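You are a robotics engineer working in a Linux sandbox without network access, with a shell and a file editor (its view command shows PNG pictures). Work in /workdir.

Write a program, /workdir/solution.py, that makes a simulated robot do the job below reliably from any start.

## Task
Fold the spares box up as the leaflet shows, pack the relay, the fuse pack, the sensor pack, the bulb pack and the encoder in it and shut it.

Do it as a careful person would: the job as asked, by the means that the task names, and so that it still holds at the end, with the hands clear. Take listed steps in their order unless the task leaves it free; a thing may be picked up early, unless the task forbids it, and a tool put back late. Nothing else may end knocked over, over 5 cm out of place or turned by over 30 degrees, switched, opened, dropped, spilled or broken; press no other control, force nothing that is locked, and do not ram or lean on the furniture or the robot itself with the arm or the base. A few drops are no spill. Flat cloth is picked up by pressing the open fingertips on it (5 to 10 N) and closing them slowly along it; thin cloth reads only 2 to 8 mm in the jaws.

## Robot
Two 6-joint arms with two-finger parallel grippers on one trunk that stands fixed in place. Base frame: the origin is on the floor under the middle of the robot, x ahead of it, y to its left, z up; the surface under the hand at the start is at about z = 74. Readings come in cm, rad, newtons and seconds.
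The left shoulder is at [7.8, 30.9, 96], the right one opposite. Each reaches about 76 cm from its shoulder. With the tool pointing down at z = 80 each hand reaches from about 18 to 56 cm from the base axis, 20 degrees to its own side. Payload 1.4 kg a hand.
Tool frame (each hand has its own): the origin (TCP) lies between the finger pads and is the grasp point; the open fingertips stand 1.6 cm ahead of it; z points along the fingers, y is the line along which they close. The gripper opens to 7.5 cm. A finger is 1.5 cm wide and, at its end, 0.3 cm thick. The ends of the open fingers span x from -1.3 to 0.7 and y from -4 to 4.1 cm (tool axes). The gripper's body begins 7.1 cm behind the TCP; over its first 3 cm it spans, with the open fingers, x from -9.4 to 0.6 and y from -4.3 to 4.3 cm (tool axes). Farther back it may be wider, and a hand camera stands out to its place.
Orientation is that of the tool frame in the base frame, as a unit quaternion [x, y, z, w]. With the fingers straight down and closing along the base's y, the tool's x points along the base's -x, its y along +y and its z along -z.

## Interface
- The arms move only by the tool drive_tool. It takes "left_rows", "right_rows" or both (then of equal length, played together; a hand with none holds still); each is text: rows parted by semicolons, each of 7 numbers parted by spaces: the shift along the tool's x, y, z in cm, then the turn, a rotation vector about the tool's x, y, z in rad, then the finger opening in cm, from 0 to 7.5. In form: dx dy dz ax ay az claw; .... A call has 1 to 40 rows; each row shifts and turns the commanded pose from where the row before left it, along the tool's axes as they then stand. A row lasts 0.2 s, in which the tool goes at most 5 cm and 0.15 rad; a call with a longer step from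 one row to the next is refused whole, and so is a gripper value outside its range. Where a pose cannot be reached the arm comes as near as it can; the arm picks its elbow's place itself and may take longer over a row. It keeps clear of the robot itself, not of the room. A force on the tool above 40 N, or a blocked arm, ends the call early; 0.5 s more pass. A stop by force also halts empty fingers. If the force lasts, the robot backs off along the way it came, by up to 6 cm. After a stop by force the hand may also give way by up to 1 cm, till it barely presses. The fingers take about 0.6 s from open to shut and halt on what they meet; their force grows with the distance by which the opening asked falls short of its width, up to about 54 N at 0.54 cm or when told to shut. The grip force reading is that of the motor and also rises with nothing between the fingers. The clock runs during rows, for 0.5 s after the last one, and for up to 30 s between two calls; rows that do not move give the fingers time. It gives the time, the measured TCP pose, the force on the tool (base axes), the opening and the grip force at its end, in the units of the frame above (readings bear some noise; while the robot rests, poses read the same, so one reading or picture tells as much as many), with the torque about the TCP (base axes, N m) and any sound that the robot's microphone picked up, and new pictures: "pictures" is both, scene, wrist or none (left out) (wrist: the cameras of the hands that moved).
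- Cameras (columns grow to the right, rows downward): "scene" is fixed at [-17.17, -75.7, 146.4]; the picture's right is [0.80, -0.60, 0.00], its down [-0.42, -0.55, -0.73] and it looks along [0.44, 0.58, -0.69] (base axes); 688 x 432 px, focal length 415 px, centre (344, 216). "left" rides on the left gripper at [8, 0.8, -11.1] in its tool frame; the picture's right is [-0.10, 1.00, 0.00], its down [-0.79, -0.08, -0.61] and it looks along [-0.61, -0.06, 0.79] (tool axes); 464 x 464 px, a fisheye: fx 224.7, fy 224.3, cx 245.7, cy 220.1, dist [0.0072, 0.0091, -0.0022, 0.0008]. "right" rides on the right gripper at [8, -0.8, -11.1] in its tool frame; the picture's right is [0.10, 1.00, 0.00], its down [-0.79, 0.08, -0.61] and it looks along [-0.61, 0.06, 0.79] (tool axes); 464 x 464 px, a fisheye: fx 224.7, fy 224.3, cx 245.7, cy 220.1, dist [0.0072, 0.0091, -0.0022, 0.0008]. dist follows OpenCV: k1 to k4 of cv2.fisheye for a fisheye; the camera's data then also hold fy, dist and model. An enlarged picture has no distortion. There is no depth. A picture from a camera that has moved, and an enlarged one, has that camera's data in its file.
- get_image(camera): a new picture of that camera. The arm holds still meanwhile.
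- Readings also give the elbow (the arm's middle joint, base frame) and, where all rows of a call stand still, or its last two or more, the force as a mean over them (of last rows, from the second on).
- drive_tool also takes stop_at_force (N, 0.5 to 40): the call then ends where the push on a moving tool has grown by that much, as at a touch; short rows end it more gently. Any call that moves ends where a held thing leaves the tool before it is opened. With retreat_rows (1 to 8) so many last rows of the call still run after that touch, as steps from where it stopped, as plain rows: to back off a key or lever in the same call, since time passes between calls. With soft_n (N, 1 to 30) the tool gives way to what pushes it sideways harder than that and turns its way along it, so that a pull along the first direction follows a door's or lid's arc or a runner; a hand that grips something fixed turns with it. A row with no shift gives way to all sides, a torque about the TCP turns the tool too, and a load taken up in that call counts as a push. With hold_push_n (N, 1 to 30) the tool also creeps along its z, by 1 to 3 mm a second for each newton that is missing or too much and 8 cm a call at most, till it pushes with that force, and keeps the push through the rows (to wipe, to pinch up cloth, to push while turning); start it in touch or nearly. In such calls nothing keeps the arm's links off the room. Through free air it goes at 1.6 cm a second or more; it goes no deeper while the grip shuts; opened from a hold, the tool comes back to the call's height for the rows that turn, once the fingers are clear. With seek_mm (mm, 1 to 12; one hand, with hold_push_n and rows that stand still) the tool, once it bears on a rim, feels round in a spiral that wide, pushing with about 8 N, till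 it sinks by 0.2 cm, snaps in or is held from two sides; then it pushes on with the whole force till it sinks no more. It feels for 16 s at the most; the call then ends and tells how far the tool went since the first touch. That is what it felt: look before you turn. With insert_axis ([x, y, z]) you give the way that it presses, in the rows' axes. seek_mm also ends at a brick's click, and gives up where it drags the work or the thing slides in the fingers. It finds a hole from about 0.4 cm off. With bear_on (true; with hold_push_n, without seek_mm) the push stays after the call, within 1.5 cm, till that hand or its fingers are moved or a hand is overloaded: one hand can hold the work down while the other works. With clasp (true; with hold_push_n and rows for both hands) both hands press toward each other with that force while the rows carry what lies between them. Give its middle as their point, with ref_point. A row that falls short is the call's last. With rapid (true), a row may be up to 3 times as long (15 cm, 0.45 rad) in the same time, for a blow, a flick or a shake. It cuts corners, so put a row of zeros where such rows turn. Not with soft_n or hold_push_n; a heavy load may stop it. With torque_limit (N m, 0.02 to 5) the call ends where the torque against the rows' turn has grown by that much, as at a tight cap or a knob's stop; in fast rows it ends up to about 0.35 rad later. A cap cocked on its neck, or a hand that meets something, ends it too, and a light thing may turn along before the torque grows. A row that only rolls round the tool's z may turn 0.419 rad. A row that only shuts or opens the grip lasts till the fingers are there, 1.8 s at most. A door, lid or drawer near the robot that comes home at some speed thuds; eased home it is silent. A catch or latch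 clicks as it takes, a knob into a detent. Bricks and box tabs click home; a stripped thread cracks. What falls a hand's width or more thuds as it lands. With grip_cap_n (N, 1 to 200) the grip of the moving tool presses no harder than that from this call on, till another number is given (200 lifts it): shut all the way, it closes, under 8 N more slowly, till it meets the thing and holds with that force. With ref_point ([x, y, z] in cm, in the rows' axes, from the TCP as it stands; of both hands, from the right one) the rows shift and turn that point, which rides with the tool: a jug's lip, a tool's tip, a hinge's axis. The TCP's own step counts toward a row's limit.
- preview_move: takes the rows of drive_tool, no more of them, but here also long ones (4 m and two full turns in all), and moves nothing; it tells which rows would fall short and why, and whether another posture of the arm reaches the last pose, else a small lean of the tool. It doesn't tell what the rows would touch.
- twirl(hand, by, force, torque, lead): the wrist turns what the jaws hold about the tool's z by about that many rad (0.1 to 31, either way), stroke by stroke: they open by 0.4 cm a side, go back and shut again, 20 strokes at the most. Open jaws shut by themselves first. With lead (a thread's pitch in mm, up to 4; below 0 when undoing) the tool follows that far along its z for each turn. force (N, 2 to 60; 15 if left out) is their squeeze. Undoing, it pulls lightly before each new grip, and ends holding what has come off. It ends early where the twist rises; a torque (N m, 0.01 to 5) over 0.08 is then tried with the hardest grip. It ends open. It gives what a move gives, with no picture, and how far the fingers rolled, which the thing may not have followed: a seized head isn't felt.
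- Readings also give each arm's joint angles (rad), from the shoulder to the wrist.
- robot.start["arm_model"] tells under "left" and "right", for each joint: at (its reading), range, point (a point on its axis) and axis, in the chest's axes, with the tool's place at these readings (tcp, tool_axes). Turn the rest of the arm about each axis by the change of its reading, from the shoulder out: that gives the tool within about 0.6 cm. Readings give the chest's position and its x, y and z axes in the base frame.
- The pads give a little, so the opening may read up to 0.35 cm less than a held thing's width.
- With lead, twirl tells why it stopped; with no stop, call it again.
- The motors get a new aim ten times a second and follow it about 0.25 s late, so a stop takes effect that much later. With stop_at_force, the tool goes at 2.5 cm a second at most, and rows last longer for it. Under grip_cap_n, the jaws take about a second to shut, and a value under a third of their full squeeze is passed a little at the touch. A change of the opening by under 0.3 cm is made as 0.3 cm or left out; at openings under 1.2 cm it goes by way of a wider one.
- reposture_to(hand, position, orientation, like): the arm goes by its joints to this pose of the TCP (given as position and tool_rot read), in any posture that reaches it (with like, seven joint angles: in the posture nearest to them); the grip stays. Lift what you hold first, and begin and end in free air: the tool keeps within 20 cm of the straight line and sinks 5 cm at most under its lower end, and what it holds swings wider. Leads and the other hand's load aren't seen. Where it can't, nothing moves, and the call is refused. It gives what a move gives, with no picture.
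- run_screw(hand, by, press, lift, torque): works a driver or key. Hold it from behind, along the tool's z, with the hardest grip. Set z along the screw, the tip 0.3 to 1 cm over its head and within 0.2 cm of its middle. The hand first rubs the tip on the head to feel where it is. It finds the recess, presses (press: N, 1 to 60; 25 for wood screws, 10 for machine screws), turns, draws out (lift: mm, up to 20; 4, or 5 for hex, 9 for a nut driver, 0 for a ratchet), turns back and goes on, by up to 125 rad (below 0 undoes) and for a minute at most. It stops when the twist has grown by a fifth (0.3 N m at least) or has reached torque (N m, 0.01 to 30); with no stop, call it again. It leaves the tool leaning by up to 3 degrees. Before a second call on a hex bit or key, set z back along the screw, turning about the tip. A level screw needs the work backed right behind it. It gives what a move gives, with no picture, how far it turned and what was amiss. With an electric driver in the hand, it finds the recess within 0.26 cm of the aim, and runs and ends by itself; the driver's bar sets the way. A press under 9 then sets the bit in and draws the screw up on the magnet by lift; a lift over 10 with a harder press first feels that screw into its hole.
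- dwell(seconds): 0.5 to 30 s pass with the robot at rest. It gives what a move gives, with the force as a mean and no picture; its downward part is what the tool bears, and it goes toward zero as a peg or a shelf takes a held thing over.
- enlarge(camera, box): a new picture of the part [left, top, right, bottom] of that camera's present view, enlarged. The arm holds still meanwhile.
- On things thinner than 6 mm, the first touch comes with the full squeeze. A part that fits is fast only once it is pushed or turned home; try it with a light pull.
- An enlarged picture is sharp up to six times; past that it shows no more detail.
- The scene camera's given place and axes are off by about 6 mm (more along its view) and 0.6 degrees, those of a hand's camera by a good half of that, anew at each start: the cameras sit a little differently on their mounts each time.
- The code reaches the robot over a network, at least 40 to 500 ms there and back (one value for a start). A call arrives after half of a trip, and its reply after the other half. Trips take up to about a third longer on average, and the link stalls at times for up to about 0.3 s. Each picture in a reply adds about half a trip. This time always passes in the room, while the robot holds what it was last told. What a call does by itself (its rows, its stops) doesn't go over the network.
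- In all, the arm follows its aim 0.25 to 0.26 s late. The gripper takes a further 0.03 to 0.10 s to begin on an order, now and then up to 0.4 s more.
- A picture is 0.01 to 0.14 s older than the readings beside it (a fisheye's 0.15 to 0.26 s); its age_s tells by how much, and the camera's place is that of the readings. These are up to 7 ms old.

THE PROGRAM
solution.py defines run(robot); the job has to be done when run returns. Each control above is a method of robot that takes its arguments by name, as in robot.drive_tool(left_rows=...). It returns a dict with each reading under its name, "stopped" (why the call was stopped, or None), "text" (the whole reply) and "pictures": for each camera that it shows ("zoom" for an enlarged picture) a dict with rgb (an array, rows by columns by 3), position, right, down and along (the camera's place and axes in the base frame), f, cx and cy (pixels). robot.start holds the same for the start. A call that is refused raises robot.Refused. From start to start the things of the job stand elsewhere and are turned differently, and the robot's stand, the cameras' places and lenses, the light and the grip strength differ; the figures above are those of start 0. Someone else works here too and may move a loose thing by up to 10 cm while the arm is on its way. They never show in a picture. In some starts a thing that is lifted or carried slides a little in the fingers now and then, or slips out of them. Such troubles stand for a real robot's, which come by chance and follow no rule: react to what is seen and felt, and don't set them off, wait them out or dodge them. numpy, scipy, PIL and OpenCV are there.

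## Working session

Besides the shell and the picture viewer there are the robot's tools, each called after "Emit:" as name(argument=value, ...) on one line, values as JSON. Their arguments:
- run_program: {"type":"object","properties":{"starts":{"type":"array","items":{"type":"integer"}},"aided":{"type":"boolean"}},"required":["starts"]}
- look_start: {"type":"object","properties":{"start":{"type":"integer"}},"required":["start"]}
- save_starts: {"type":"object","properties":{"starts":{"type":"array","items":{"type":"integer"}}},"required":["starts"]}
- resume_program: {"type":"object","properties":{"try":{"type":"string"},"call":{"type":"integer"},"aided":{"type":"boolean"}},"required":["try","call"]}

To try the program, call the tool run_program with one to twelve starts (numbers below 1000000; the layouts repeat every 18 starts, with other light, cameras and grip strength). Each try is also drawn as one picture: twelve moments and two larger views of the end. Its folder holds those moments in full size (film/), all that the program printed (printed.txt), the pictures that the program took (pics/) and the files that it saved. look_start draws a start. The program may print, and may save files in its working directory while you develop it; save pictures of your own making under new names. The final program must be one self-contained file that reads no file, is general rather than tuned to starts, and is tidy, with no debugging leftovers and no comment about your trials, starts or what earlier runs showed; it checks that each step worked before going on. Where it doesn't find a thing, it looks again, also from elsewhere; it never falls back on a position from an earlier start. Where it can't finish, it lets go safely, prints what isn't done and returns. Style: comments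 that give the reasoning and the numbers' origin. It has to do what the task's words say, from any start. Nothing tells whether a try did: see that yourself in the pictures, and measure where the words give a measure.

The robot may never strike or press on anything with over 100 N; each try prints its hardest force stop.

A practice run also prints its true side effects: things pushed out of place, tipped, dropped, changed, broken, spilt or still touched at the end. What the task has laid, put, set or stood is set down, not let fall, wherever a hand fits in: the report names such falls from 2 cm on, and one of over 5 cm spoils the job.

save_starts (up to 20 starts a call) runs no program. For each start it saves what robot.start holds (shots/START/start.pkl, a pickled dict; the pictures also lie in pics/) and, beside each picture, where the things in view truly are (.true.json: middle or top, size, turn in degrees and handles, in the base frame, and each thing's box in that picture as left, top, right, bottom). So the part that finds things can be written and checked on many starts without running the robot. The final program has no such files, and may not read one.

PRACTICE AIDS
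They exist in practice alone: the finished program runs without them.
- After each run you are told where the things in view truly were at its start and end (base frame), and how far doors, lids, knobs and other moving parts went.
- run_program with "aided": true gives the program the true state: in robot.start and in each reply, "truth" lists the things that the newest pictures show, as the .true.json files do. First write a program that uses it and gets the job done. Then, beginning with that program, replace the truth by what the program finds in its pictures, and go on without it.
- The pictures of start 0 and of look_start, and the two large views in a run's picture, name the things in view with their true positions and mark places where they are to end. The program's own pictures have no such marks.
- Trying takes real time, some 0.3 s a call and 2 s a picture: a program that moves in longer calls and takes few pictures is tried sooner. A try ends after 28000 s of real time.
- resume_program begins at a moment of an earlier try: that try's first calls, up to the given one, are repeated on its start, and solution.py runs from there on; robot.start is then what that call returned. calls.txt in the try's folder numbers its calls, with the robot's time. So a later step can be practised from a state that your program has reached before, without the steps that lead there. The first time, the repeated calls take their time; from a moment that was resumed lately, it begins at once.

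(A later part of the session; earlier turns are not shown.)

```bash
cd /workdir; cat src/h_ways.py
```

```text
# ---------------------------------------------------------------------------------------------------- ways to work
SIDES = ["right side", "left side"]
FRONT = ["front", "top", "inner", "right tab", "left tab"]
ROLLED = FRONT + ["right front ear", "left front ear"]
END = TIP - .3 * X                     # the middle of the shut fingers' end, which is 1.5 by 0.6 cm


class Way:
    """One way to do a step: the hand, and its key poses and openings in the frame of the box or item. The hand has to
    keep off the box but for the panels in `ignores`. It bears with `force`, or with `least` if it can't do more, on
    the points in `stands`, which need the table under them."""
    cost, force, least, stands, ignores = 0.0, 0.0, 0.0, np.zeros((1, 3)), []
    sweeps = []                        # angles that the creases pass, at which the box must not meet the hand that holds it
    shared = None                      # how many of the key poses that hand stays for, if not for all


def combinations(kind, *fixed, **choices):
    """A way for each combination of the choices, which also serves as its key."""
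    ways = []
    for values in itertools.product(*choices.values()):
        ways.append(kind(*fixed, **dict(zip(choices, values))))
        ways[-1].key = (kind.__name__, *values)
    return ways


def bearing(deg):
    """Unit vectors in a crease's frame, at these angles up from the flat panel."""
    return np.stack([cos(deg), 0 * cos(deg), sin(deg)], -1)


def strip(wall, top, up, bend, out):
    """The point `out` cm along the panel beyond a wall and its top, with the wall at `up` and the rest bent by `bend`."""
    return wall * bearing(up) + top * bearing(up + bend / 2) + out * bearing(up + bend)


class Astride(Way):
    """A hand astride a crease, `station` cm from its middle, closing across it. `sign` says which way round the hand
    is, and `lean` how far it leans along the crease. The crease's frame has x out along the flat panel and z up."""
    CHOICES = dict(hand=HANDS, sign=[1, -1], lean=[-30, -15, 0, 15, 30])

    def __init__(self, name, hand, station, sign, lean):
        self.name, self.hand, self.sign, self.lean, self.cost = name, hand, sign, lean, abs(lean) / 30
        k = NAMES.index(name)
        out, along = np.cross(Z, AXIS[k]), station + 22 * ("wing" in name)
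        self.frame = pose(np.column_stack([out, np.cross(Z, out), Z]), PIVOT[k] + abs(AXIS[k]) * along)

    def finger(self, opening, side):
        """The tip of the outer (1) or inner (-1) finger, in the tool frame."""
        return TIP + np.asarray(side * self.sign * opening / 2)[..., None] * Y

    def at(self, tilt, opening, x, z, side=-1):
        """The pose with that finger's tip at (x, z) of the crease's frame. A positive tilt raises the outer finger."""
        R = turn(Y, -np.asarray(tilt, float)) @ turn(X, self.lean) @ frame(-Z, self.sign * Y)
        place = np.asarray(x)[..., None] * X + (np.asarray(z)[..., None] + .5 * abs(sin(self.lean))) * Z
        return self.frame @ placed(R, place, self.finger(np.asarray(opening, float), side))


class Fold(Astride):
    """One finger pins the card inside the crease, the other works the flap from outside, up to a tilt of `tilt`.
    The two creases of the front wall's top bend as one."""
    force, least = 26.0, 20.0          # with less, the flap levers the pinned panel off the table
    GAP = .6                           # between the outer pad and the flap's edge, for the hand to come down
    HOOKS = 27                         # the angle from which the flap's edge slides up a closing pad (friction 0.5)

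    def __init__(self, box, name, hand, station, sign, lean, tilt):
        super().__init__(name, hand, station, sign, lean)
        self.creases, outer = ("top,inner", "inner") if name == "top" else (name, name)
        x = np.arange(3, 6, .02)
        self.length = x[_inside(NAMES.index(outer), apply(self.frame, x[:, None] * X)) > 0].max()
        self.angle, self.tilt = box[self.creases], tilt
        self.inset = min(5.6, OPEN - self.GAP - self.length * max(cos(self.angle), 0))
        self.cost += (49 - tilt) / 15 if self.angle < self.HOOKS else abs(42 - tilt) / 15
        # To reach the edge of a flat flap, the outer finger goes down on the table. The pad begins 0.5 cm from the
        # finger's corner on the side of the tool's -x, so a lean to that side lifts the pad off the edge.
        self.level = -3.5 * (self.angle < 10)
        self.cost += (self.angle < 10) * (2.5 if sign * lean > 0 else .5 * bool(lean))
        # The last pose is for a look at the flap's inner face: from straight above, a standing flap is seen edge-on.
        self.openings, over = np.array([OPEN, OPEN, 6, 3, OPEN, OPEN]), max(self.length * sin(self.angle), 2) + 2.5
        self.poses = self.at([-2, -2, tilt / 2, tilt, tilt, tilt / 2], self.openings, -self.inset, [over, .15, .15, .15, .15, 7])
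        self.stands = apply(self.frame, [[-self.inset, 0, 0], [0, 0, 0]])
        self.ignores = list(itertools.compress(NAMES, CARRIES[NAMES.index(name)]))


class Hold(Astride):
    """A grip on both faces of a standing wall, `height` cm up and leaning out by `slant` degrees: to draw the box over
    the table, or to hold it down with that wall upright. If there is a `sway`, a last pose leans it out by that much."""

    def __init__(self, name, hand, station, sign, lean, force=0.0, height=2.2, slant=0, sway=0):
        super().__init__(name, hand, station, sign, lean)
        self.openings, self.force, self.least = np.array([5, 5, 0, 0][:3 + bool(sway)]), force, .6 * force
        slants = np.array([slant, slant, slant, sway])
        out = height * sin(slants) + [.8, .8, 0, 0] if name != "front" else -.34
        self.poses = self.at(-slants, 0, out, np.array([6.5, height, height, height]))[:len(self.openings)]
        self.ignores, self.stands = ROLLED if name == "front" else [name], apply(self.frame, [[-1, 0, 0]]) * (force > 0)


class Nudge(Hold):
    """A grip on a wing of the raised lid that leans it in."""

    def __init__(self, box, name, hand, station, sign, lean):
        super().__init__(name, hand, station, sign, lean, sway=-16)
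        self.poses = inv(box.base) @ box.panels()[NAMES.index("lid")] @ self.poses


class Pinch(Hold):
    """A grip on a front ear that draws it back to 0.3 cm beyond its place."""

    def __init__(self, name, hand, station, sign, lean):
        super().__init__("front", hand, station if "right" in name else -station, sign, lean)
        self.poses = pose(p=-.3 * Y) @ self.poses


class Press(Way):
    """Shut fingers that press on a spot by the lowest corner of their end, to pin the box while the other hand works.
    They lean out from the arm's foot and to one side, and are rolled from the middle of the wrist's range."""
    CHOICES = dict(hand=HANDS, lean=[-15, 0, 15, 30, 42], side=[-32, -16, 0, 16, 32], roll=[-90, -45, 0, 45, 90])

    def __init__(self, arms, base, force, spot, hand, lean, side, roll):
        self.hand, self.force, self.least, self.stands, self.openings = hand, force, .6 * force, np.array([spot]), np.zeros(2)
        self.ignores = ROLLED if spot[2] > 1 else []
        self.out = base[:3, :3].T @ unit((apply(base, spot) - arms[hand].foot) * [1, 1, 0])
        R = turn(self.out, side) @ turn(np.cross(self.out, Z), lean) @ frame(-Z, -self.out) @ turn(Z, roll)
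        self.point = END - np.clip(8 * R[2], -1, 1) * [.75, .3, 0]
        self.poses = placed(R, self.stands + [[0, 0, 6], [0, 0, 0]], self.point)
        # The nearer to the box's middle, the less the box tends to turn about the fingers.
        self.cost = norm(self.stands[0]) / 8 + np.hypot(lean, side) / 40


class Seat(Way):
    """Shut fingers press on the top of the rolled wall, with the 1.5 cm of their ends across it."""
    force, least, ignores = 24.0, 18.0, ROLLED

    def __init__(self, hand, station, sign, lean):
        self.hand, self.stands, self.openings, self.cost = hand, np.array([[station, -7.7, 4.95]]), np.zeros(2), abs(lean) / 20
        self.poses = placed(turn(Y, lean) @ frame(-Z, sign * Y), self.stands + [[0, 0, 5], [0, 0, 0]], END)


class Poke(Way):
    """Shut fingers push an ear round while the other hand holds the box. They lean back so that only their tips
    touch it, low down: a push at its top would tip the side wall in and jam the ear on the card under it, or later
    bend the wall out. `facing` is the angle from the push to the tool's x at first; the hand follows a share of the turn.
    Where room is short it starts with only a `part` of its lean, since the first degrees take little force."""
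    CHOICES = dict(hand=HANDS, facing=range(-150, 181, 30), share=[1, .66, .33, 0], part=[1, .35])
    RADIUS, HEIGHT = 4.3, 1.7

    def __init__(self, box, name, hand, facing, share, part):
        self.name, self.hand, self.ignores = name, hand, [name]
        side = PARENT[NAMES.index(name)]
        mirror = np.r_[np.sign(OUTLINE[NAMES.index(name)].mean(0)), 1]
        way = lambda deg: (cos(deg)[:, None] * Y - sin(deg)[:, None] * X) * mirror
        self.angles = e = np.arange(-27, 151, 3.0)
        ahead, off = way(e + 90), facing + (share - 1) * e
        # Over their last 3.2 cm the fingers widen by 1.3 cm on their backs and by 1.9 cm on the side of the tool's -x.
        lean = 5 + atan(np.hypot(1.3 * sin(off), 1.9 * np.minimum(cos(off), 0)), 3.2)
        R = turn(np.cross(ahead, Z), lean * np.interp(e, [0, 33], [part, 1])) @ frame(-Z, way(e + 90 + off))
        clear = CARD / 2 + np.hypot(.75 * cos(off), .3 * sin(off))
        tips = [9.65, 7.82, self.HEIGHT] * mirror + self.RADIUS * way(e) - clear[:, None] * ahead
        # On a side wall that leans out, the ear rises as it turns in; tips that got under it would lever the wall down.
        leaning = about(PIVOT[side], AXIS[side], np.clip(box.angles[side], 72, 90) - 92)
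        self.path, self.ahead = placed(R, apply(leaning, tips), END), rotate(leaning, ahead)
        self.claws, self.points = 0 * e, np.tile(END, (len(e), 1))
        self.pushes = np.interp(e, [-8, 15, 150], [0, 1, 2.6])[:, None] * self.ahead
        keys = self.path[np.searchsorted(e, [-27, 0, 30, 63, 105, 150])]
        self.poses = np.concatenate([raised(keys[:1], 6), keys, raised(keys[3:4], 6)])
        self.openings, self.cost = np.zeros(len(self.poses)), lean.mean() / 25 + 1.5 * (1 - part)


class Roll(Astride):
    """A fingertip gets under the raised edge of the front strip, pushes it up till the wall stands, and bends the inner
    wall over and down. The other finger then meets it from outside the front wall."""
    WALL, TOP, INNER = 4.79, .68, 4.67
    ignores, sweeps = FRONT, [{"front": 90, "top": half, "inner": half} for half in (15, 30, 45, 60)]

    def __init__(self, box, hand, station, sign, lean, tilt):
        super().__init__("front", hand, station, sign, lean)
        first, rise = np.clip(box["top,inner"], 0, 150), np.arange(np.clip(box["front"] - 6, 0, 84), 90, 3)
        self.angles = bend = np.r_[first + 0 * rise, np.linspace(first, 180, int((180 - first) / 3) + 1)]
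        up, self.bent = np.r_[rise, np.full(len(bend) - len(rise), 90)], len(rise)
        # The edge rides on the finger's back, which is 22 degrees steeper than the finger, till the strip is steeper still.
        edge, back = strip(self.WALL, self.TOP, up, bend, self.INNER), 112 + tilt
        # The top's two creases lie so close that a push far out bends only the weaker one, and the tabs then hang too
        # high. So the tip goes to 1.8 cm from them till the top is bent: at once if there is room under the edge, else
        # when the wall stands, since friction from sliding there in the rise would bend the top instead of the wall.
        overlap = np.clip((edge[0, 2] - .8) / sin(back), 1.47, 2.1)
        overlap = np.minimum(np.interp(bend - first, [0, 30], [overlap, 2.85]), np.interp(bend, [110, 145], [2.85, 1.47]))
        tips = edge - overlap[:, None] * bearing(np.maximum(up + bend, back)) + .3 * bearing(np.maximum(up + np.minimum(bend, 120), back) - 90)
        tips[:, 2] = np.maximum(tips[:, 2], .35)
        tilts = np.maximum(np.interp(bend, [0, 60, 90, 160], [tilt, max(tilt, -46), max(tilt, -37), 0]) + up - 90, tilt)
        # The outer fingertip stays 1 cm below the front wall's top. Once the push on the strip is downward, it has to
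        # hold that wall against the ears, or the strip would come to lie on them.
        outside = (np.where(up < 90, .15, np.interp(bend, [55, 90], [1, .15])) - (tips * bearing(up - 90)).sum(1)) / np.maximum(sin(up - tilts), .3)
        below = ((tips * bearing(up)).sum(1) - 3.8) / np.maximum(-cos(up - tilts), .1)
        widest = np.maximum((tips[:, 2] - 2.5) / sin(-tilt), outside * (bend > 90))          # it keeps 2.5 cm off the table
        self.claws = np.clip(np.minimum(np.maximum(outside, below), widest), 0, OPEN)
        # While the edge rides on the finger, friction lifts it, and that needs a push along the strip.
        # A strip that is steep already needs less of it, and would fold under it.
        along = np.interp(up + bend, [back, back + 25], [4 * np.interp(first, [30, 50], [1, .4]), -.5])
        rising = (np.interp(up + bend, [first, first + 9], [-.5, 1.8])[:, None] * bearing(up + bend + 90) -
                  along[:, None] * bearing(up + bend / 2) + np.interp(first, [45, 90], [0, 3.5]) * bearing(up + 90))
        start = tips[0] + 1.5 * bearing(max(up[0] + first, 90) - 90)
        if box["front"] > 30 and first > 82:
            # A wall that has sprung open half-way is pushed up by the outer finger, with the inner one out of the way.
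            tilts[:self.bent], self.claws[:self.bent] = tilt, OPEN
            tips[:self.bent] = 3.2 * bearing(rise) + .15 * bearing(rise - 90) + OPEN * bearing(180 + tilt)
            rising, start = np.interp(up, [up[0], 90], [0, 5])[:, None] * bearing(up + 90), tips[0] + 2.5 * X
        inward, down = (np.interp(bend, [0, 15, 45, 90, 115, 150, 180], f)
                        for f in ([1.5, 3.5, 3.5, 3, 3, 2.2, 1.5], [0, 0, 2, 7, 7.5, 5.5, 4]))
        self.pushes = rotate(self.frame, np.where(up[:, None] < 90, rising, -np.c_[inward, 0 * bend, down]))
        self.path, self.points = self.at(tilts, self.claws, tips[:, 0], tips[:, 2]), self.finger(self.claws, -1)
        self.ahead = rotate(self.frame, bearing(up + bend + 90))
        claw, now = min(self.claws[0] + 2.5 * (first > 60), OPEN), strip(self.WALL, self.TOP, box["front"], first, self.INNER)
        entry = self.at(tilts[0], claw, max(now[0] + 2, start[0]), np.array([max(now[2], start[2], 3) + 3, start[2]]))
        keys = np.r_[0, self.bent // 2, np.linspace(self.bent, len(bend) - 1, 5).astype(int)]
        self.poses = np.concatenate([entry, self.path[keys], self.at([10], 0, -.34, 1.8)])
        self.openings, self.cost = np.r_[claw, claw, self.claws[keys], 0], self.cost + (50 + tilt) / 20


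class Hoist(Astride):
    """A grip on the inner wall, which pulls the front wall upright and the strip beyond it straight again."""
    STEEP = 36                         # bent farther, a strip gives a push too little lever: it folds, and the wall stays down
    ignores, sweeps = FRONT, [{"front": up, "top": 0, "inner": 0} for up in (60, 90)]

    def __init__(self, box, hand, station, sign, lean):
        super().__init__("front", hand, station, sign, lean)
        self.angles = up = np.arange(90, box["front"] - 1, -3)[::-1]
        held = lambda up, slope: self.at(slope - 90, 0, *strip(Roll.WALL, Roll.TOP, up, slope - up, 2.4).T[::2])
        self.path = held(up, np.linspace(box["front,top,inner"], 88, len(up)))
        self.claws, self.points, self.ahead = 0 * up, np.tile(TIP, (len(up), 1)), rotate(self.frame, bearing(up + 90))
        self.pushes, self.rest = np.linspace(1, 3, len(up))[:, None] * self.ahead, held(50, 80)
        self.poses = np.array([self.path[0] @ pose(p=-6 * Z), *self.path[[0, 0, len(up) // 2, -1]], self.rest @ pose(p=-7 * Z)])
        self.openings = np.array([3.5, 3.5, 0, 0, 0, 5])       # opened wider, the lower finger would meet the table


class Raise(Hold):
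    """A grip on the lid's flap or one of its wings, which swings the lid and the back wall up as one piece."""
    ANGLE = 56

    def __init__(self, box, name, hand, station, sign, lean):
        super().__init__(name, hand, station, sign, lean)
        swing = lambda deg: about(PIVOT[NAMES.index("back")], X, deg)
        self.angles = np.arange(self.ANGLE, min(box["back"], 40), -1.5)[::-1]
        self.path, self.claws, self.points = swing(self.angles) @ self.poses[2], 0 * self.angles, np.tile(TIP, (len(self.angles), 1))
        # A slight pull along the lid keeps its own crease straight.
        self.ahead, self.pushes = rotate(swing(self.angles), Z), rotate(swing(self.angles), [0, 2, 3])
        self.rest = swing(.6 * (self.ANGLE - 14)) @ self.poses[2]
        self.poses = np.concatenate([inv(box.base) @ box.panels()[NAMES.index("lid")] @ self.poses, self.path[[len(self.path) // 2, -1]]])
        self.openings = np.r_[self.openings, 0, 0]


class Shut(Astride):
    """The outer finger gets under the raised lid, pushes it up and bends it over the box. From ALONE degrees on, its
    push holds the box down by itself. The flap, whose crease can't be set beyond 90 degrees, would land on the front
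    wall at LANDS degrees, so from NEAR on the inner finger stands before it, ready to tuck it in."""
    WALL, LID, LEVER, ALONE, NEAR, LANDS = 4.84, 15.32, 11, 51, 69, 77
    ignores, shared, sweeps = NAMES, 7, [{"back": 90, "lid": lid} for lid in (20, 32, 44, ALONE + 3)]

    def __init__(self, box, hand, station, sign, lean, tilt):
        super().__init__("back", hand, station, sign, lean)
        alone = box["back,lid"] > 90 + self.ALONE - 4      # a lid that has stayed this far down is met from above
        first, rise = np.clip(box["lid"], 0, (self.NEAR if alone else self.ALONE) - 3), np.arange(np.clip(box["back"], 0, 84) - 3, 90, 3)
        self.angles = bend = np.r_[first + 0 * rise, np.arange(90, first, -1.5)[::-1]]
        up, self.bent = np.r_[rise, np.full(len(bend) - len(rise), 90)], len(rise)
        edge, slope = strip(self.WALL, 0, up, bend, self.LID), up + bend
        # The lid's edge rides on the finger's pad till the lid is the steeper of the two.
        inset = np.interp(slope, [50, 90], [2.2, self.LID - self.LEVER])
        self.tips = edge - inset[:, None] * bearing(np.maximum(slope, 90 + tilt)) + .2 * bearing(slope - 90)
        tilts = np.interp(slope - 90, [0, 35, 50, 75, 84], [tilt, max(tilt, -34), -20, -5, -10])
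        self.claws = np.full(len(bend), OPEN)
        self.path, self.points = self.at(tilts, OPEN, self.tips[:, 0], self.tips[:, 2], 1), self.finger(self.claws, 1)
        self.ahead = rotate(self.frame, bearing(slope + 90))
        self.pushes = 2 * self.ahead
        last = [self.tuck(self.NEAR, OPEN), self.tuck(self.LANDS + 3, 4), self.path[-1]]
        if alone:
            self.shared, self.poses = 0, np.array([raised(self.path[0], 8), self.path[0], *last])
        else:
            entry = raised(self.path[:1], -.5) @ pose(p=[[0, 0, -9], [0, 0, -2]])
            self.poses = np.array([*entry, *self.path[np.r_[0, self.bent // 2, self.bent, np.searchsorted(bend, [33, self.ALONE])]], *last])
        self.openings = np.r_[np.full(len(self.poses) - 2, OPEN), 4, OPEN]
        self.cost += (50 + tilt) / 20

    def tuck(self, lid, opening):
        """The outer finger on the lid at this angle, and the hand tilted so that the inner one just clears the front wall:
        a push high on the flap would press the lid down instead of bending the flap."""
        x, _, z = self.tips[np.searchsorted(self.angles, lid)]
        return self.at(np.interp(lid, [self.NEAR, self.LANDS + 3], [19, 14]), opening, x, z, 1)


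class Carry(Way):
    """A grip on an item, across its width or its length, with `spare` cm more opening than it needs. The hand leans
    only about the line along which it closes, so that both fingertips stay equally low, 0.45 cm over the table."""
    stands = NOTHING

    def __init__(self, item, hand, lengthwise, lean, spare):
        self.hand, self.width, self.cost = hand, item.size[1 - lengthwise], abs(lean) / 30 + lengthwise + (3 - spare) / 2
        heights = .45 + .75 * abs(sin(lean)) + .8 * cos(lean) + np.array([7.5, 3, 0])
        self.poses = placed(turn(Z, 90 * lengthwise) @ turn(Y, lean) @ frame(-Z, X), np.outer(heights, Z), END - .8 * Z)
        self.openings = np.full(3, min(self.width + spare, OPEN))


class Rake(Press):
    """Shut fingers press on an item that no grip can get at, and slide it by `shift`."""
    CHOICES = dict(hand=HANDS, lean=[-20, 0, 20, 45, 54, 62], side=range(-48, 49, 16), roll=range(-90, 91, 45))

    def __init__(self, arms, item, shift, **slant):
        super().__init__(arms, item.T, 6.0, (0, 0, item.size[2]), **slant)
        self.shift, self.ignores = shift, []
        # The hand comes in from the side that the item is to go to, where there is room.
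        self.poses, self.openings = pose(p=np.outer([.5, 0, 1, 1], shift)) @ self.poses[[0, 1, 1, 0]], np.zeros(4)
        self.stands = np.array([1.4 * self.shift])
```

```bash
cd /workdir; cat src/i_plan.py src/c_box.py
```

```text
# ---------------------------------------------------------------------------------------------------- planning
Plan = namedtuple("Plan", "way holder place cost")


class Planner:
    """Chooses among the ways to do a step, and among the places that the box or an item could be taken to."""
    FOOTING = 4.5                      # a step may shift the box by some cm, so its weight keeps this far from the table's edge

    def __init__(self, hands):
        self.hands, self.spurned = hands, []             # the keys of the ways that have failed

    def blame(self, way):
        """What a way pays for failures: 2 for each of its own, and less for those of ways that differ in some choices."""
        return sum(2 * np.prod([1 if a == b else .2 if isinstance(a, str) else .6 for a, b in zip(key, way.key)])
                   for key in self.spurned if key[0] == way.key[0])

    def costs(self, ways, bases, margin=5):
        """[way, place]: low for a plain way with stiff postures, far from the joints' stops and near where the arm is;
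        infinite if it comes within `margin` degrees of a stop, meets the room, can't push hard enough or would bear on air."""
        table, chunk = np.full((len(ways), len(bases)), np.inf), 1 + 20000 // max(len(bases), 1)
        for h, arm in self.hands.arm.items():
            own = [k for k, way in enumerate(ways) if way.hand == h]
            for some in (np.array(own[k:k + chunk]) for k in range(0, len(own), chunk)):
                poses, stands, force, least = (np.array([getattr(ways[k], name) for k in some]) for name in ("poses", "stands", "force", "least"))
                cost = np.array([ways[k].cost + self.blame(ways[k]) for k in some])
                w, b = np.nonzero((lookup(self.hands.room.inland, apply(bases[:, None], stands[:, None])) > 1).all(-1))
                for key in (1, -2):                      # two key poses rule out most pairs
                    fits = arm.room(arm.solve(bases[b] @ poses[w, key])) > margin
                    w, b = w[fits], b[fits]
                    fits = (self.hands.room.gap(apply((bases[b] @ poses[w, key])[:, None], PALM[:, :3])) > PALM[:, 3]).all(1)
                    w, b = w[fits], b[fits]
                q = arm.solve(bases[b, None] @ poses[w])
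                room, soft = arm.room(q).min(1), arm.softness(q[:, 1:]).max(1)
                total = cost[w] + 10 / np.maximum(room, 4) + (soft * force[w] / 10) ** 2 + .2 * norm(q[:, 0] - self.hands.joints(h))
                table[some[w], b] = np.where((room > margin) & (soft * least[w] < arm.LEAD), total, np.inf)
        return table

    def ranked(self, ways, base, margin=5):
        """The ways that are possible at this place, cheapest first."""
        costs = self.costs(ways, base[None], margin)[:, 0]
        return [ways[k] for k in np.argsort(costs) if costs[k] < np.inf]

    def postures(self, way, base):
        """The way's postures and openings, and its aims too: the robot keeps those off itself, and a push puts them
        some cm aside."""
        arm = self.hands.arm[way.hand]
        q = arm.solve(base @ way.poses)
        return np.vstack([q, q + arm.give(q, -way.force * Z, TIP)]), np.tile(way.openings, 2)

    def gap(self, way, base, litter=NOTHING, box=None):
        """The least room that a way leaves to the room, the litter, the box (at `base` unless given) and the joints' stops."""
        arm, (q, openings) = self.hands.arm[way.hand], self.postures(way, base)
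        cloud = np.vstack([(box or Box(base, self.hands.box.angles)).cloud(way.ignores), litter])
        centres, radii = arm.balls(q, openings)
        return min((to_platform(centres) - radii).min() - 1, (np.minimum(q - arm.low, arm.high - q).min() - .02) * 20,
                   self.hands.clearance(way.hand, q[:len(q) // 2], way.openings, cloud[cloud[:, 2] > TABLE + .6], tips=False).min())

    def mate(self, way, holders, costs, base, litter, spare):
        """The number of the cheapest holder that keeps 1.5 cm from the working arm, and off the panels that it moves.
        Holders that don't fit at this place at all get an infinite cost."""
        arm, fit = self.hands.arm[OTHER[way.hand]], [k for k in np.argsort(costs) if costs[k] < np.inf and holders[k].hand != way.hand]
        centres, radii = self.hands.arm[way.hand].balls(*(part[:way.shared] for part in self.postures(way, base)))
        centres, radii = centres.reshape(-1, 3), np.tile(radii + 1.2 + spare, len(centres))
        gap = lambda c, r, centres, radii: (cdist(c.reshape(-1, 3), centres) - radii).min(1).reshape(c.shape[:-1]) - r
        still = list(itertools.compress(NAMES, ~CARRIES[NAMES.index(way.name)]))
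        swept = np.vstack([Box(base, self.hands.box.angles).bent(angles).cloud(still) for angles in way.sweeps] + [np.zeros(3)])
        for first in range(0, min(len(fit), 600), 100):
            some = np.array(fit[first:first + 100])
            c, r = arm.balls(arm.solve(base @ np.array([holders[k].poses[-1] for k in some])), 0)
            free = gap(c, r, centres, radii).min(1) > 0
            for k in some[free][gap(c[free], r, swept, 0).min(1, initial=np.inf) > 0][:12]:
                if self.gap(holders[k], base, litter) < spare:
                    costs[k] = np.inf
                    continue
                balls = arm.balls(*self.postures(holders[k], base))
                if gap(*balls, centres, radii).min() > 0 and (not way.shared or gap(*balls, swept, 0).min() > 0):
                    return k
        return None

    def choose(self, ways, holders, bases, effort=0, litter=NOTHING, allowed=lambda place: True, spare=.3):
        """The best way and place that leave `spare` cm of room, with a way for the other hand to hold the box if
        `holders` are given."""
        margin = 3 + 7 * spare             # near the end of the reach, a cm moves a joint by some 7 degrees
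        own, second = self.costs(ways, bases, margin) + effort, {}
        rank = own.copy()
        if holders:                        # a sample of the holders tells roughly how well each place can be held
            some = holders[::1 + len(holders) * len(bases) // 200000]
            rough = self.costs(some, bases, margin)
            for h in HANDS:
                rank[[w.hand == h for w in ways]] += rough[[w.hand != h for w in some]].min(0, initial=np.inf)
        budget = 2500
        while budget > 0 and np.isfinite(rank.min(initial=np.inf)):
            w, b = np.unravel_index(rank.argmin(), rank.shape)
            rank[w, b], budget = np.inf, budget - 1
            rank[w] += .05                 # so that one hopeless way, or place, doesn't use up all the tries
            rank[:, b] += .02
            if self.gap(ways[w], bases[b], litter) < spare:
                continue
            if not allowed(b):
                rank[:, b] = np.inf
                continue
            if not holders:
                return Plan(ways[w], None, b, own[w, b])
            if b not in second:
                second[b] = self.costs(holders, bases[b:b + 1], margin)[:, 0]
            k = self.mate(ways[w], holders, second[b], bases[b], litter, spare)
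            if k is not None:
                return Plan(ways[w], holders[k], b, own[w, b] + second[b][k])
            budget -= 20
            rank[w] += .15
        return None

    def grips(self, walls=SIDES, force=0.0, height=2.2, stations=(-3, 0, 3), sway=0):
        # The locked front leaves a side 3 degrees of play, and one that is left leaning in would catch the lid's wing.
        box = self.hands.box
        return combinations(Hold, name=[n for n in walls if box[n] > 50], hand=HANDS, station=stations, sign=[1, -1],
                            lean=range(-36, 37, 12), force=[force], height=[height], slant=[4 * (box["front"] >= 80)], sway=[sway])

    def sweep(self, goal):
        """The ground that the box covers on its way to `goal`."""
        box = self.hands.box
        cloud = np.vstack([Box(base, box.angles).cloud() for base in blend(box.base, goal, np.linspace(0, 1, 7))])
        return cloud[cloud[:, 2] < TABLE + 5.5] * [1, 1, 0] + TABLE * Z

    def footing(self, bases):
        """How far the box's base and its centre of weight are from the table's edge, were it at these places."""
        box = self.hands.box
        return np.min([lookup(self.hands.room.inland, apply(bases, p)) for p in (np.zeros(3), apply(inv(box.base), box.cloud().mean(0)))], 0)

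    def places(self, litter):
        """Where the box can be drawn to by a standing wall, beginning with where it is: the places, the effort for
        each, and a function that gives the grip for one of them."""
        room, box = self.hands.room, self.hands.box
        grips = [way for way in self.ranked(self.grips(), box.base) if self.gap(way, box.base, litter) > .3][:60]
        # Only while the box lies about crosswise before the robot can the hands get at all of its parts.
        steps = np.array(list(itertools.product(np.arange(26, 51, 1.5), np.arange(-27.5, 11, 2.5), range(-35, 36, 7))))
        steps -= [*box.base[:2, 3], wrapped(2 * heading(box.base)) / 2]
        moved = lambda d: pose(turn(Z, heading(box.base) + d[:, 2]), box.base[:3, 3] + d * [1, 1, 0])
        rim, cloud = (apply(inv(box.base), p) for p in (apply(box.panels()[RIM_PANEL[::3]], RIM[::3]), box.cloud()))
        # The box's weight stays well on the table, and on its way it keeps 1.5 cm from all that has to stay.
        steps = steps[self.footing(moved(steps)) > 6]
        least = min(1.5, room.gap(apply(box.base, rim)).min())
        for part in (1, .75, .5, .25):
            steps = steps[room.gap(apply(moved(part * steps)[:, None], rim)).min(1) >= least - (part < 1) * .5]
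        cost = np.maximum(self.costs(grips, moved(steps)), self.costs(grips, moved(steps / 2))) + self.costs(grips, box.base[None])
        effort = norm(steps * [1, 1, .3]) / 12 + .2 * cost.min(0, initial=np.inf) + .4 * np.maximum(9 - self.footing(moved(steps)), 0)
        low, way = cKDTree(cloud[cloud[:, 2] < 5.5] * [1, 1, 0]), inv(np.array([moved(part * steps) for part in np.linspace(1, .2, 5)]))
        for item in self.hands.loose:
            met = low.query(apply(way, item.T[:3, 3]) * [1, 1, 0], distance_upper_bound=9)[0].min(0) < item.size[0] / 2 + 2
            effort[met] += 20 if item.stuck else 1.2
        keep = np.isfinite(effort)
        bases, cost = np.concatenate([box.base[None], moved(steps[keep])]), cost[:, keep]

        def grip(place):
            ends = blend(box.base, bases[place], [.5, 1])
            return next((grips[k] for k in np.argsort(cost[:, place - 1])[:8]
                         if cost[k, place - 1] < np.inf and min(self.gap(grips[k], base, litter) for base in ends) > .5), None)

        return bases, np.r_[0 if self.footing(box.base) > self.FOOTING else np.inf, effort[keep]], grip

    def spots(self, item, zone=NOTHING):
        """Poses on the table at which an item lies clear of everything, and a cost for each: it is better off far from
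        the box and the `zone`, with 1.5 cm more room than it needs, and where several pictures have shown bare table."""
        room, p = self.hands.room, GRID[::4, ::4].reshape(-1, 3)
        p = p[np.min([norm((p - arm.foot)[:, :2]) for arm in self.hands.arm.values()], 0) < 68]
        apart = lambda cloud: cdist(p[:, :2], cloud[:, :2]).min(1, initial=np.inf) - item.size[0] / 2
        free = apart(np.vstack([self.hands.box.cloud(), zone]))
        spare = np.min([lookup(room.inland, p) - 2.5, lookup(room.to_things, p) - 4, lookup(room.to_tall, p) - 5.5,
                        free - 1.8, apart(self.hands.litter(item)) - 2], 0)
        effort = np.maximum(15 - free, 0) / 4 + 2 * (lookup(room.to_doubt, p) < 4) + 3 * np.maximum(1.5 - spare, 0)
        return pose(turn(Z, np.arange(0, 360, 45.0)[:, None]), p[spare > 0]).reshape(-1, 4, 4), np.tile(effort[spare > 0], 8)

    def carries(self, item):
        return combinations(Carry, item, hand=HANDS, lengthwise=[0, 1] if item.size[1] < item.size[0] < 6 else [0],
                            lean=[-47, -40, -30, -15, 0, 15, 30, 40, 47], spare=[3, 1.6])

    def landing(self, item, way, goals, costs, boxed):
        """The number of the cheapest goal at which this grip can set the item down. In the box the fingers need room
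        only to let go; on the table, to take the item again."""
        parting, litter = Carry(item, *way.key[1:-1], spare=1 if boxed else 3), self.hands.litter(item)
        return next((k for k in np.argsort(costs)[:120]
                     if costs[k] < np.inf and self.gap(parting, goals[k], litter, self.hands.box) > (-.1 if boxed else 1)), None)

    def transfer(self, item, goals, effort=0, boxed=False):
        """The best grip that can take the item up and set it down at one of the goals: the way, its turn against the
        item, and the goal. A pack that is gripped up to 18 degrees askew turns square as the fingers close."""
        box, litter, grips = self.hands.box, self.hands.litter(item), self.carries(item)
        yaws = np.arange(0, 360, 15.0) if item.name == "encoder" else np.array([0, 180, 18, -18, 162, 198.0])
        turns = pose(turn(Z, yaws))
        up = self.costs(grips, item.T @ turns, 3) + (item.name != "encoder") * (yaws % 180 > 0)
        grips, up = list(itertools.compress(grips, np.isfinite(up).any(1))), up[np.isfinite(up).any(1)]
        down = self.costs(grips, goals, 5 if boxed else 10) + effort
        for g in np.argsort(up.min(1, initial=np.inf) + down.min(1, initial=np.inf)):
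            s = next((k for k in np.argsort(up[g]) if up[g, k] < np.inf and self.gap(grips[g], item.T @ turns[k], litter, box) > .1), None)
            t = None if s is None else self.landing(item, grips[g], goals, down[g], boxed)
            if t is not None:
                return grips[g], turns[s], goals[t]
        return None

    def by_way(self, item, slots):
        """A transfer to a spot on the table from which another grip can take the item on to one of the slots."""
        grips, (goals, effort) = self.carries(item), self.spots(item)
        grips = [way for way, costs in zip(grips, self.costs(grips, slots, 8)) if self.landing(item, way, slots, costs, True) is not None]
        costs = self.costs(grips, goals, 10) + effort / 3
        best = costs.min(0, initial=np.inf)
        good = [k for k in np.argsort(best)[:600] if self.landing(item, grips[costs[:, k].argmin()], goals[[k]], best[[k]], False) == 0] if grips else []
        return self.transfer(item, goals[good], best[good])

# ---------------------------------------------------------------------------------------------------- the box
# The blank, measured on pictures of it, in the box's own frame: x toward its right side, y toward the lid, z up from
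# the middle of the card. Each panel: parent, a point on its crease, the crease's axis, and its outline when flat.
CARD = 0.3


def _mirrored(half):
    return half + [(-x, y) for x, y in half[::-1]]


PANELS = {
    "base": (None, (0, 0), X, _mirrored([(9.65, -8.16), (9.65, 8.16)])),
    "front": ("base", (0, -8.16), -X, _mirrored([(9.8, -12.95), (9.8, -8.16)])),
    "top": ("front", (0, -12.95), -X, _mirrored([(9.4, -13.63), (9.4, -12.95)])),
    "inner": ("top", (0, -13.63), -X, _mirrored([(9.1, -18.3), (9.4, -13.63)])),
    "back": ("base", (0, 8.16), X, _mirrored([(9.65, 8.16), (9.65, 13.0)])),
    "lid": ("back", (0, 13.0), X, _mirrored([(9.25, 13.0), (9.25, 28.32)])),
    "flap": ("lid", (0, 28.32), X, _mirrored([(8.7, 28.32), (7.55, 32.3)])),
}
for _n, _s in (("right", 1), ("left", -1)):
    for _name, _parent, _point, _axis, _outline in (
            ("side", "base", (9.65, 0), -_s * Y, [(9.65, -7.82), (14.48, -7.82), (14.48, 7.82), (9.65, 7.82)]),
            ("front ear", _n + " side", (0, -7.82), -X,
             [(10, -13.75), (13.3, -13.75), (14.27, -11.75), (14.27, -7.82), (10, -7.82)]),
            ("back ear", _n + " side", (0, 7.82), X, [(10, 7.82), (14.27, 7.82), (14.27, 11.4), (13.3, 13.35), (10, 13.35)]),
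            ("wing", "lid", (9.17, 0), -_s * Y,
             [(9.17, 13.65), (10, 13.85), (11.2, 14.8), (12.4, 16.4), (13.2, 18), (13.2, 26.15), (9.17, 27.7)]),
            ("tab", "inner", (0, -18.3), -X, [(3.8, -18.6), (6.85, -18.6), (7.05, -18.3), (3.6, -18.3)])):
        PANELS[_n + " " + _name] = (_parent, (_s * _point[0], _point[1]), _axis, [(_s * x, y) for x, y in _outline][::_s])
NAMES = list(PANELS)
PARENT = [NAMES.index(p[0] or "base") for p in PANELS.values()]
PIVOT = np.array([(*p[1], 0) for p in PANELS.values()], float)
AXIS = np.array([p[2] for p in PANELS.values()])
OUTLINE = [np.array(p[3], np.float32) for p in PANELS.values()]
CARRIES = np.eye(len(NAMES), dtype=bool)            # [a, b]: panel b swings with the crease of panel a
for _k in range(len(NAMES) - 1, 0, -1):
    CARRIES[PARENT[_k]] |= CARRIES[_k]


def _inside(k, points):
    """How deep flat points lie inside the (convex) outline of panel k."""
    a = OUTLINE[k]
    along = unit(np.roll(a, -1, 0) - a)
    inward = np.c_[-along[:, 1], along[:, 0]]
    return (points[..., :2] @ inward.T - (a * inward).sum(1)).min(-1)


def _samples():
    """Points 0.6 cm apart round each panel (panel, place, outward normal, is it a cut edge), and some on its face."""
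    rim, face = [], []
    for k, corners in enumerate(OUTLINE):
        for a, b in zip(corners, np.roll(corners, -1, 0)):
            count, normal = max(1, int(norm(b - a) / .6)), unit([b[1] - a[1], a[0] - b[0]])
            for p in a + (np.arange(count)[:, None] + .5) / count * (b - a):
                joined = any(_inside(j, p + .05 * normal) > 0 for j in range(len(NAMES)) if k == PARENT[j] or j == PARENT[k])
                rim.append((k, *p, 0, *normal, 0, not joined))
        grid = np.stack(np.meshgrid(np.arange(-14.4, 15, 1.6), np.arange(-18, 33, 1.6)), -1).reshape(-1, 2)
        face += [(k, *p, 0) for p in np.vstack([grid[_inside(k, grid) > 0], corners])]
    rim, face = np.array(rim), np.array(face)
    return rim[:, 0].astype(int), rim[:, 1:4], rim[:, 4:7], rim[:, 7] > 0, face[:, 0].astype(int), face[:, 1:]


RIM_PANEL, RIM, RIM_NORMAL, RIM_CUT, FACE_PANEL, FACE = _samples()


class Box:
    """Where the box's base lies, and the angle of each crease (0 flat, 90 as in the finished box)."""

    def __init__(self, base, angles=None):
        self.base, self.angles = base, np.zeros(len(NAMES)) if angles is None else np.array(angles, float)

    def __getitem__(self, names):
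        """The angle of a crease, or the sum for several that are parted by commas."""
        return sum(self.angles[NAMES.index(name)] for name in names.split(","))

    def bent(self, angles):
        return Box(self.base, [angles.get(n, a) for n, a in zip(NAMES, self.angles)])

    def moved(self, dx, dy, deg):
        return Box(pose(p=(dx, dy, 0)) @ about(self.base[:3, 3], Z, deg) @ self.base, self.angles)

    def panels(self):
        """For each panel, the pose that takes its flat outline to where it is now."""
        T = about(PIVOT, AXIS, self.angles)
        T[0] = self.base
        for k in range(1, len(NAMES)):
            T[k] = T[PARENT[k]] @ T[k]
        return T

    def point(self, name, flat):
        return apply(self.panels()[NAMES.index(name)], flat)

    def cloud(self, without=()):
        keep = ~np.isin(FACE_PANEL, [NAMES.index(n) for n in without])
        return apply(self.panels()[FACE_PANEL[keep]], FACE[keep])

    def flat(self):
        """The same box with its base exactly level on the table."""
        return Box(pose(turn(Z, heading(self.base)), [*self.base[:2, 3], TABLE + CARD / 2]), self.angles)

    def hit(self, eye, rays, margin=0.0):
        """[panel, ray]: the distance at which the ray from `eye` meets the panel; infinite if it misses."""
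        far = np.full((len(NAMES), len(rays)), np.inf)
        for k, T in enumerate(self.panels()):
            o, d = apply(inv(T), eye), rays @ T[:3, :3]
            t = -o[2] / np.where(abs(d[:, 2]) < 1e-6, 1e-6, d[:, 2])
            met = (t > 0) & (_inside(k, o + t[:, None] * d) > -margin)
            far[k, met] = t[met]
        return far
```

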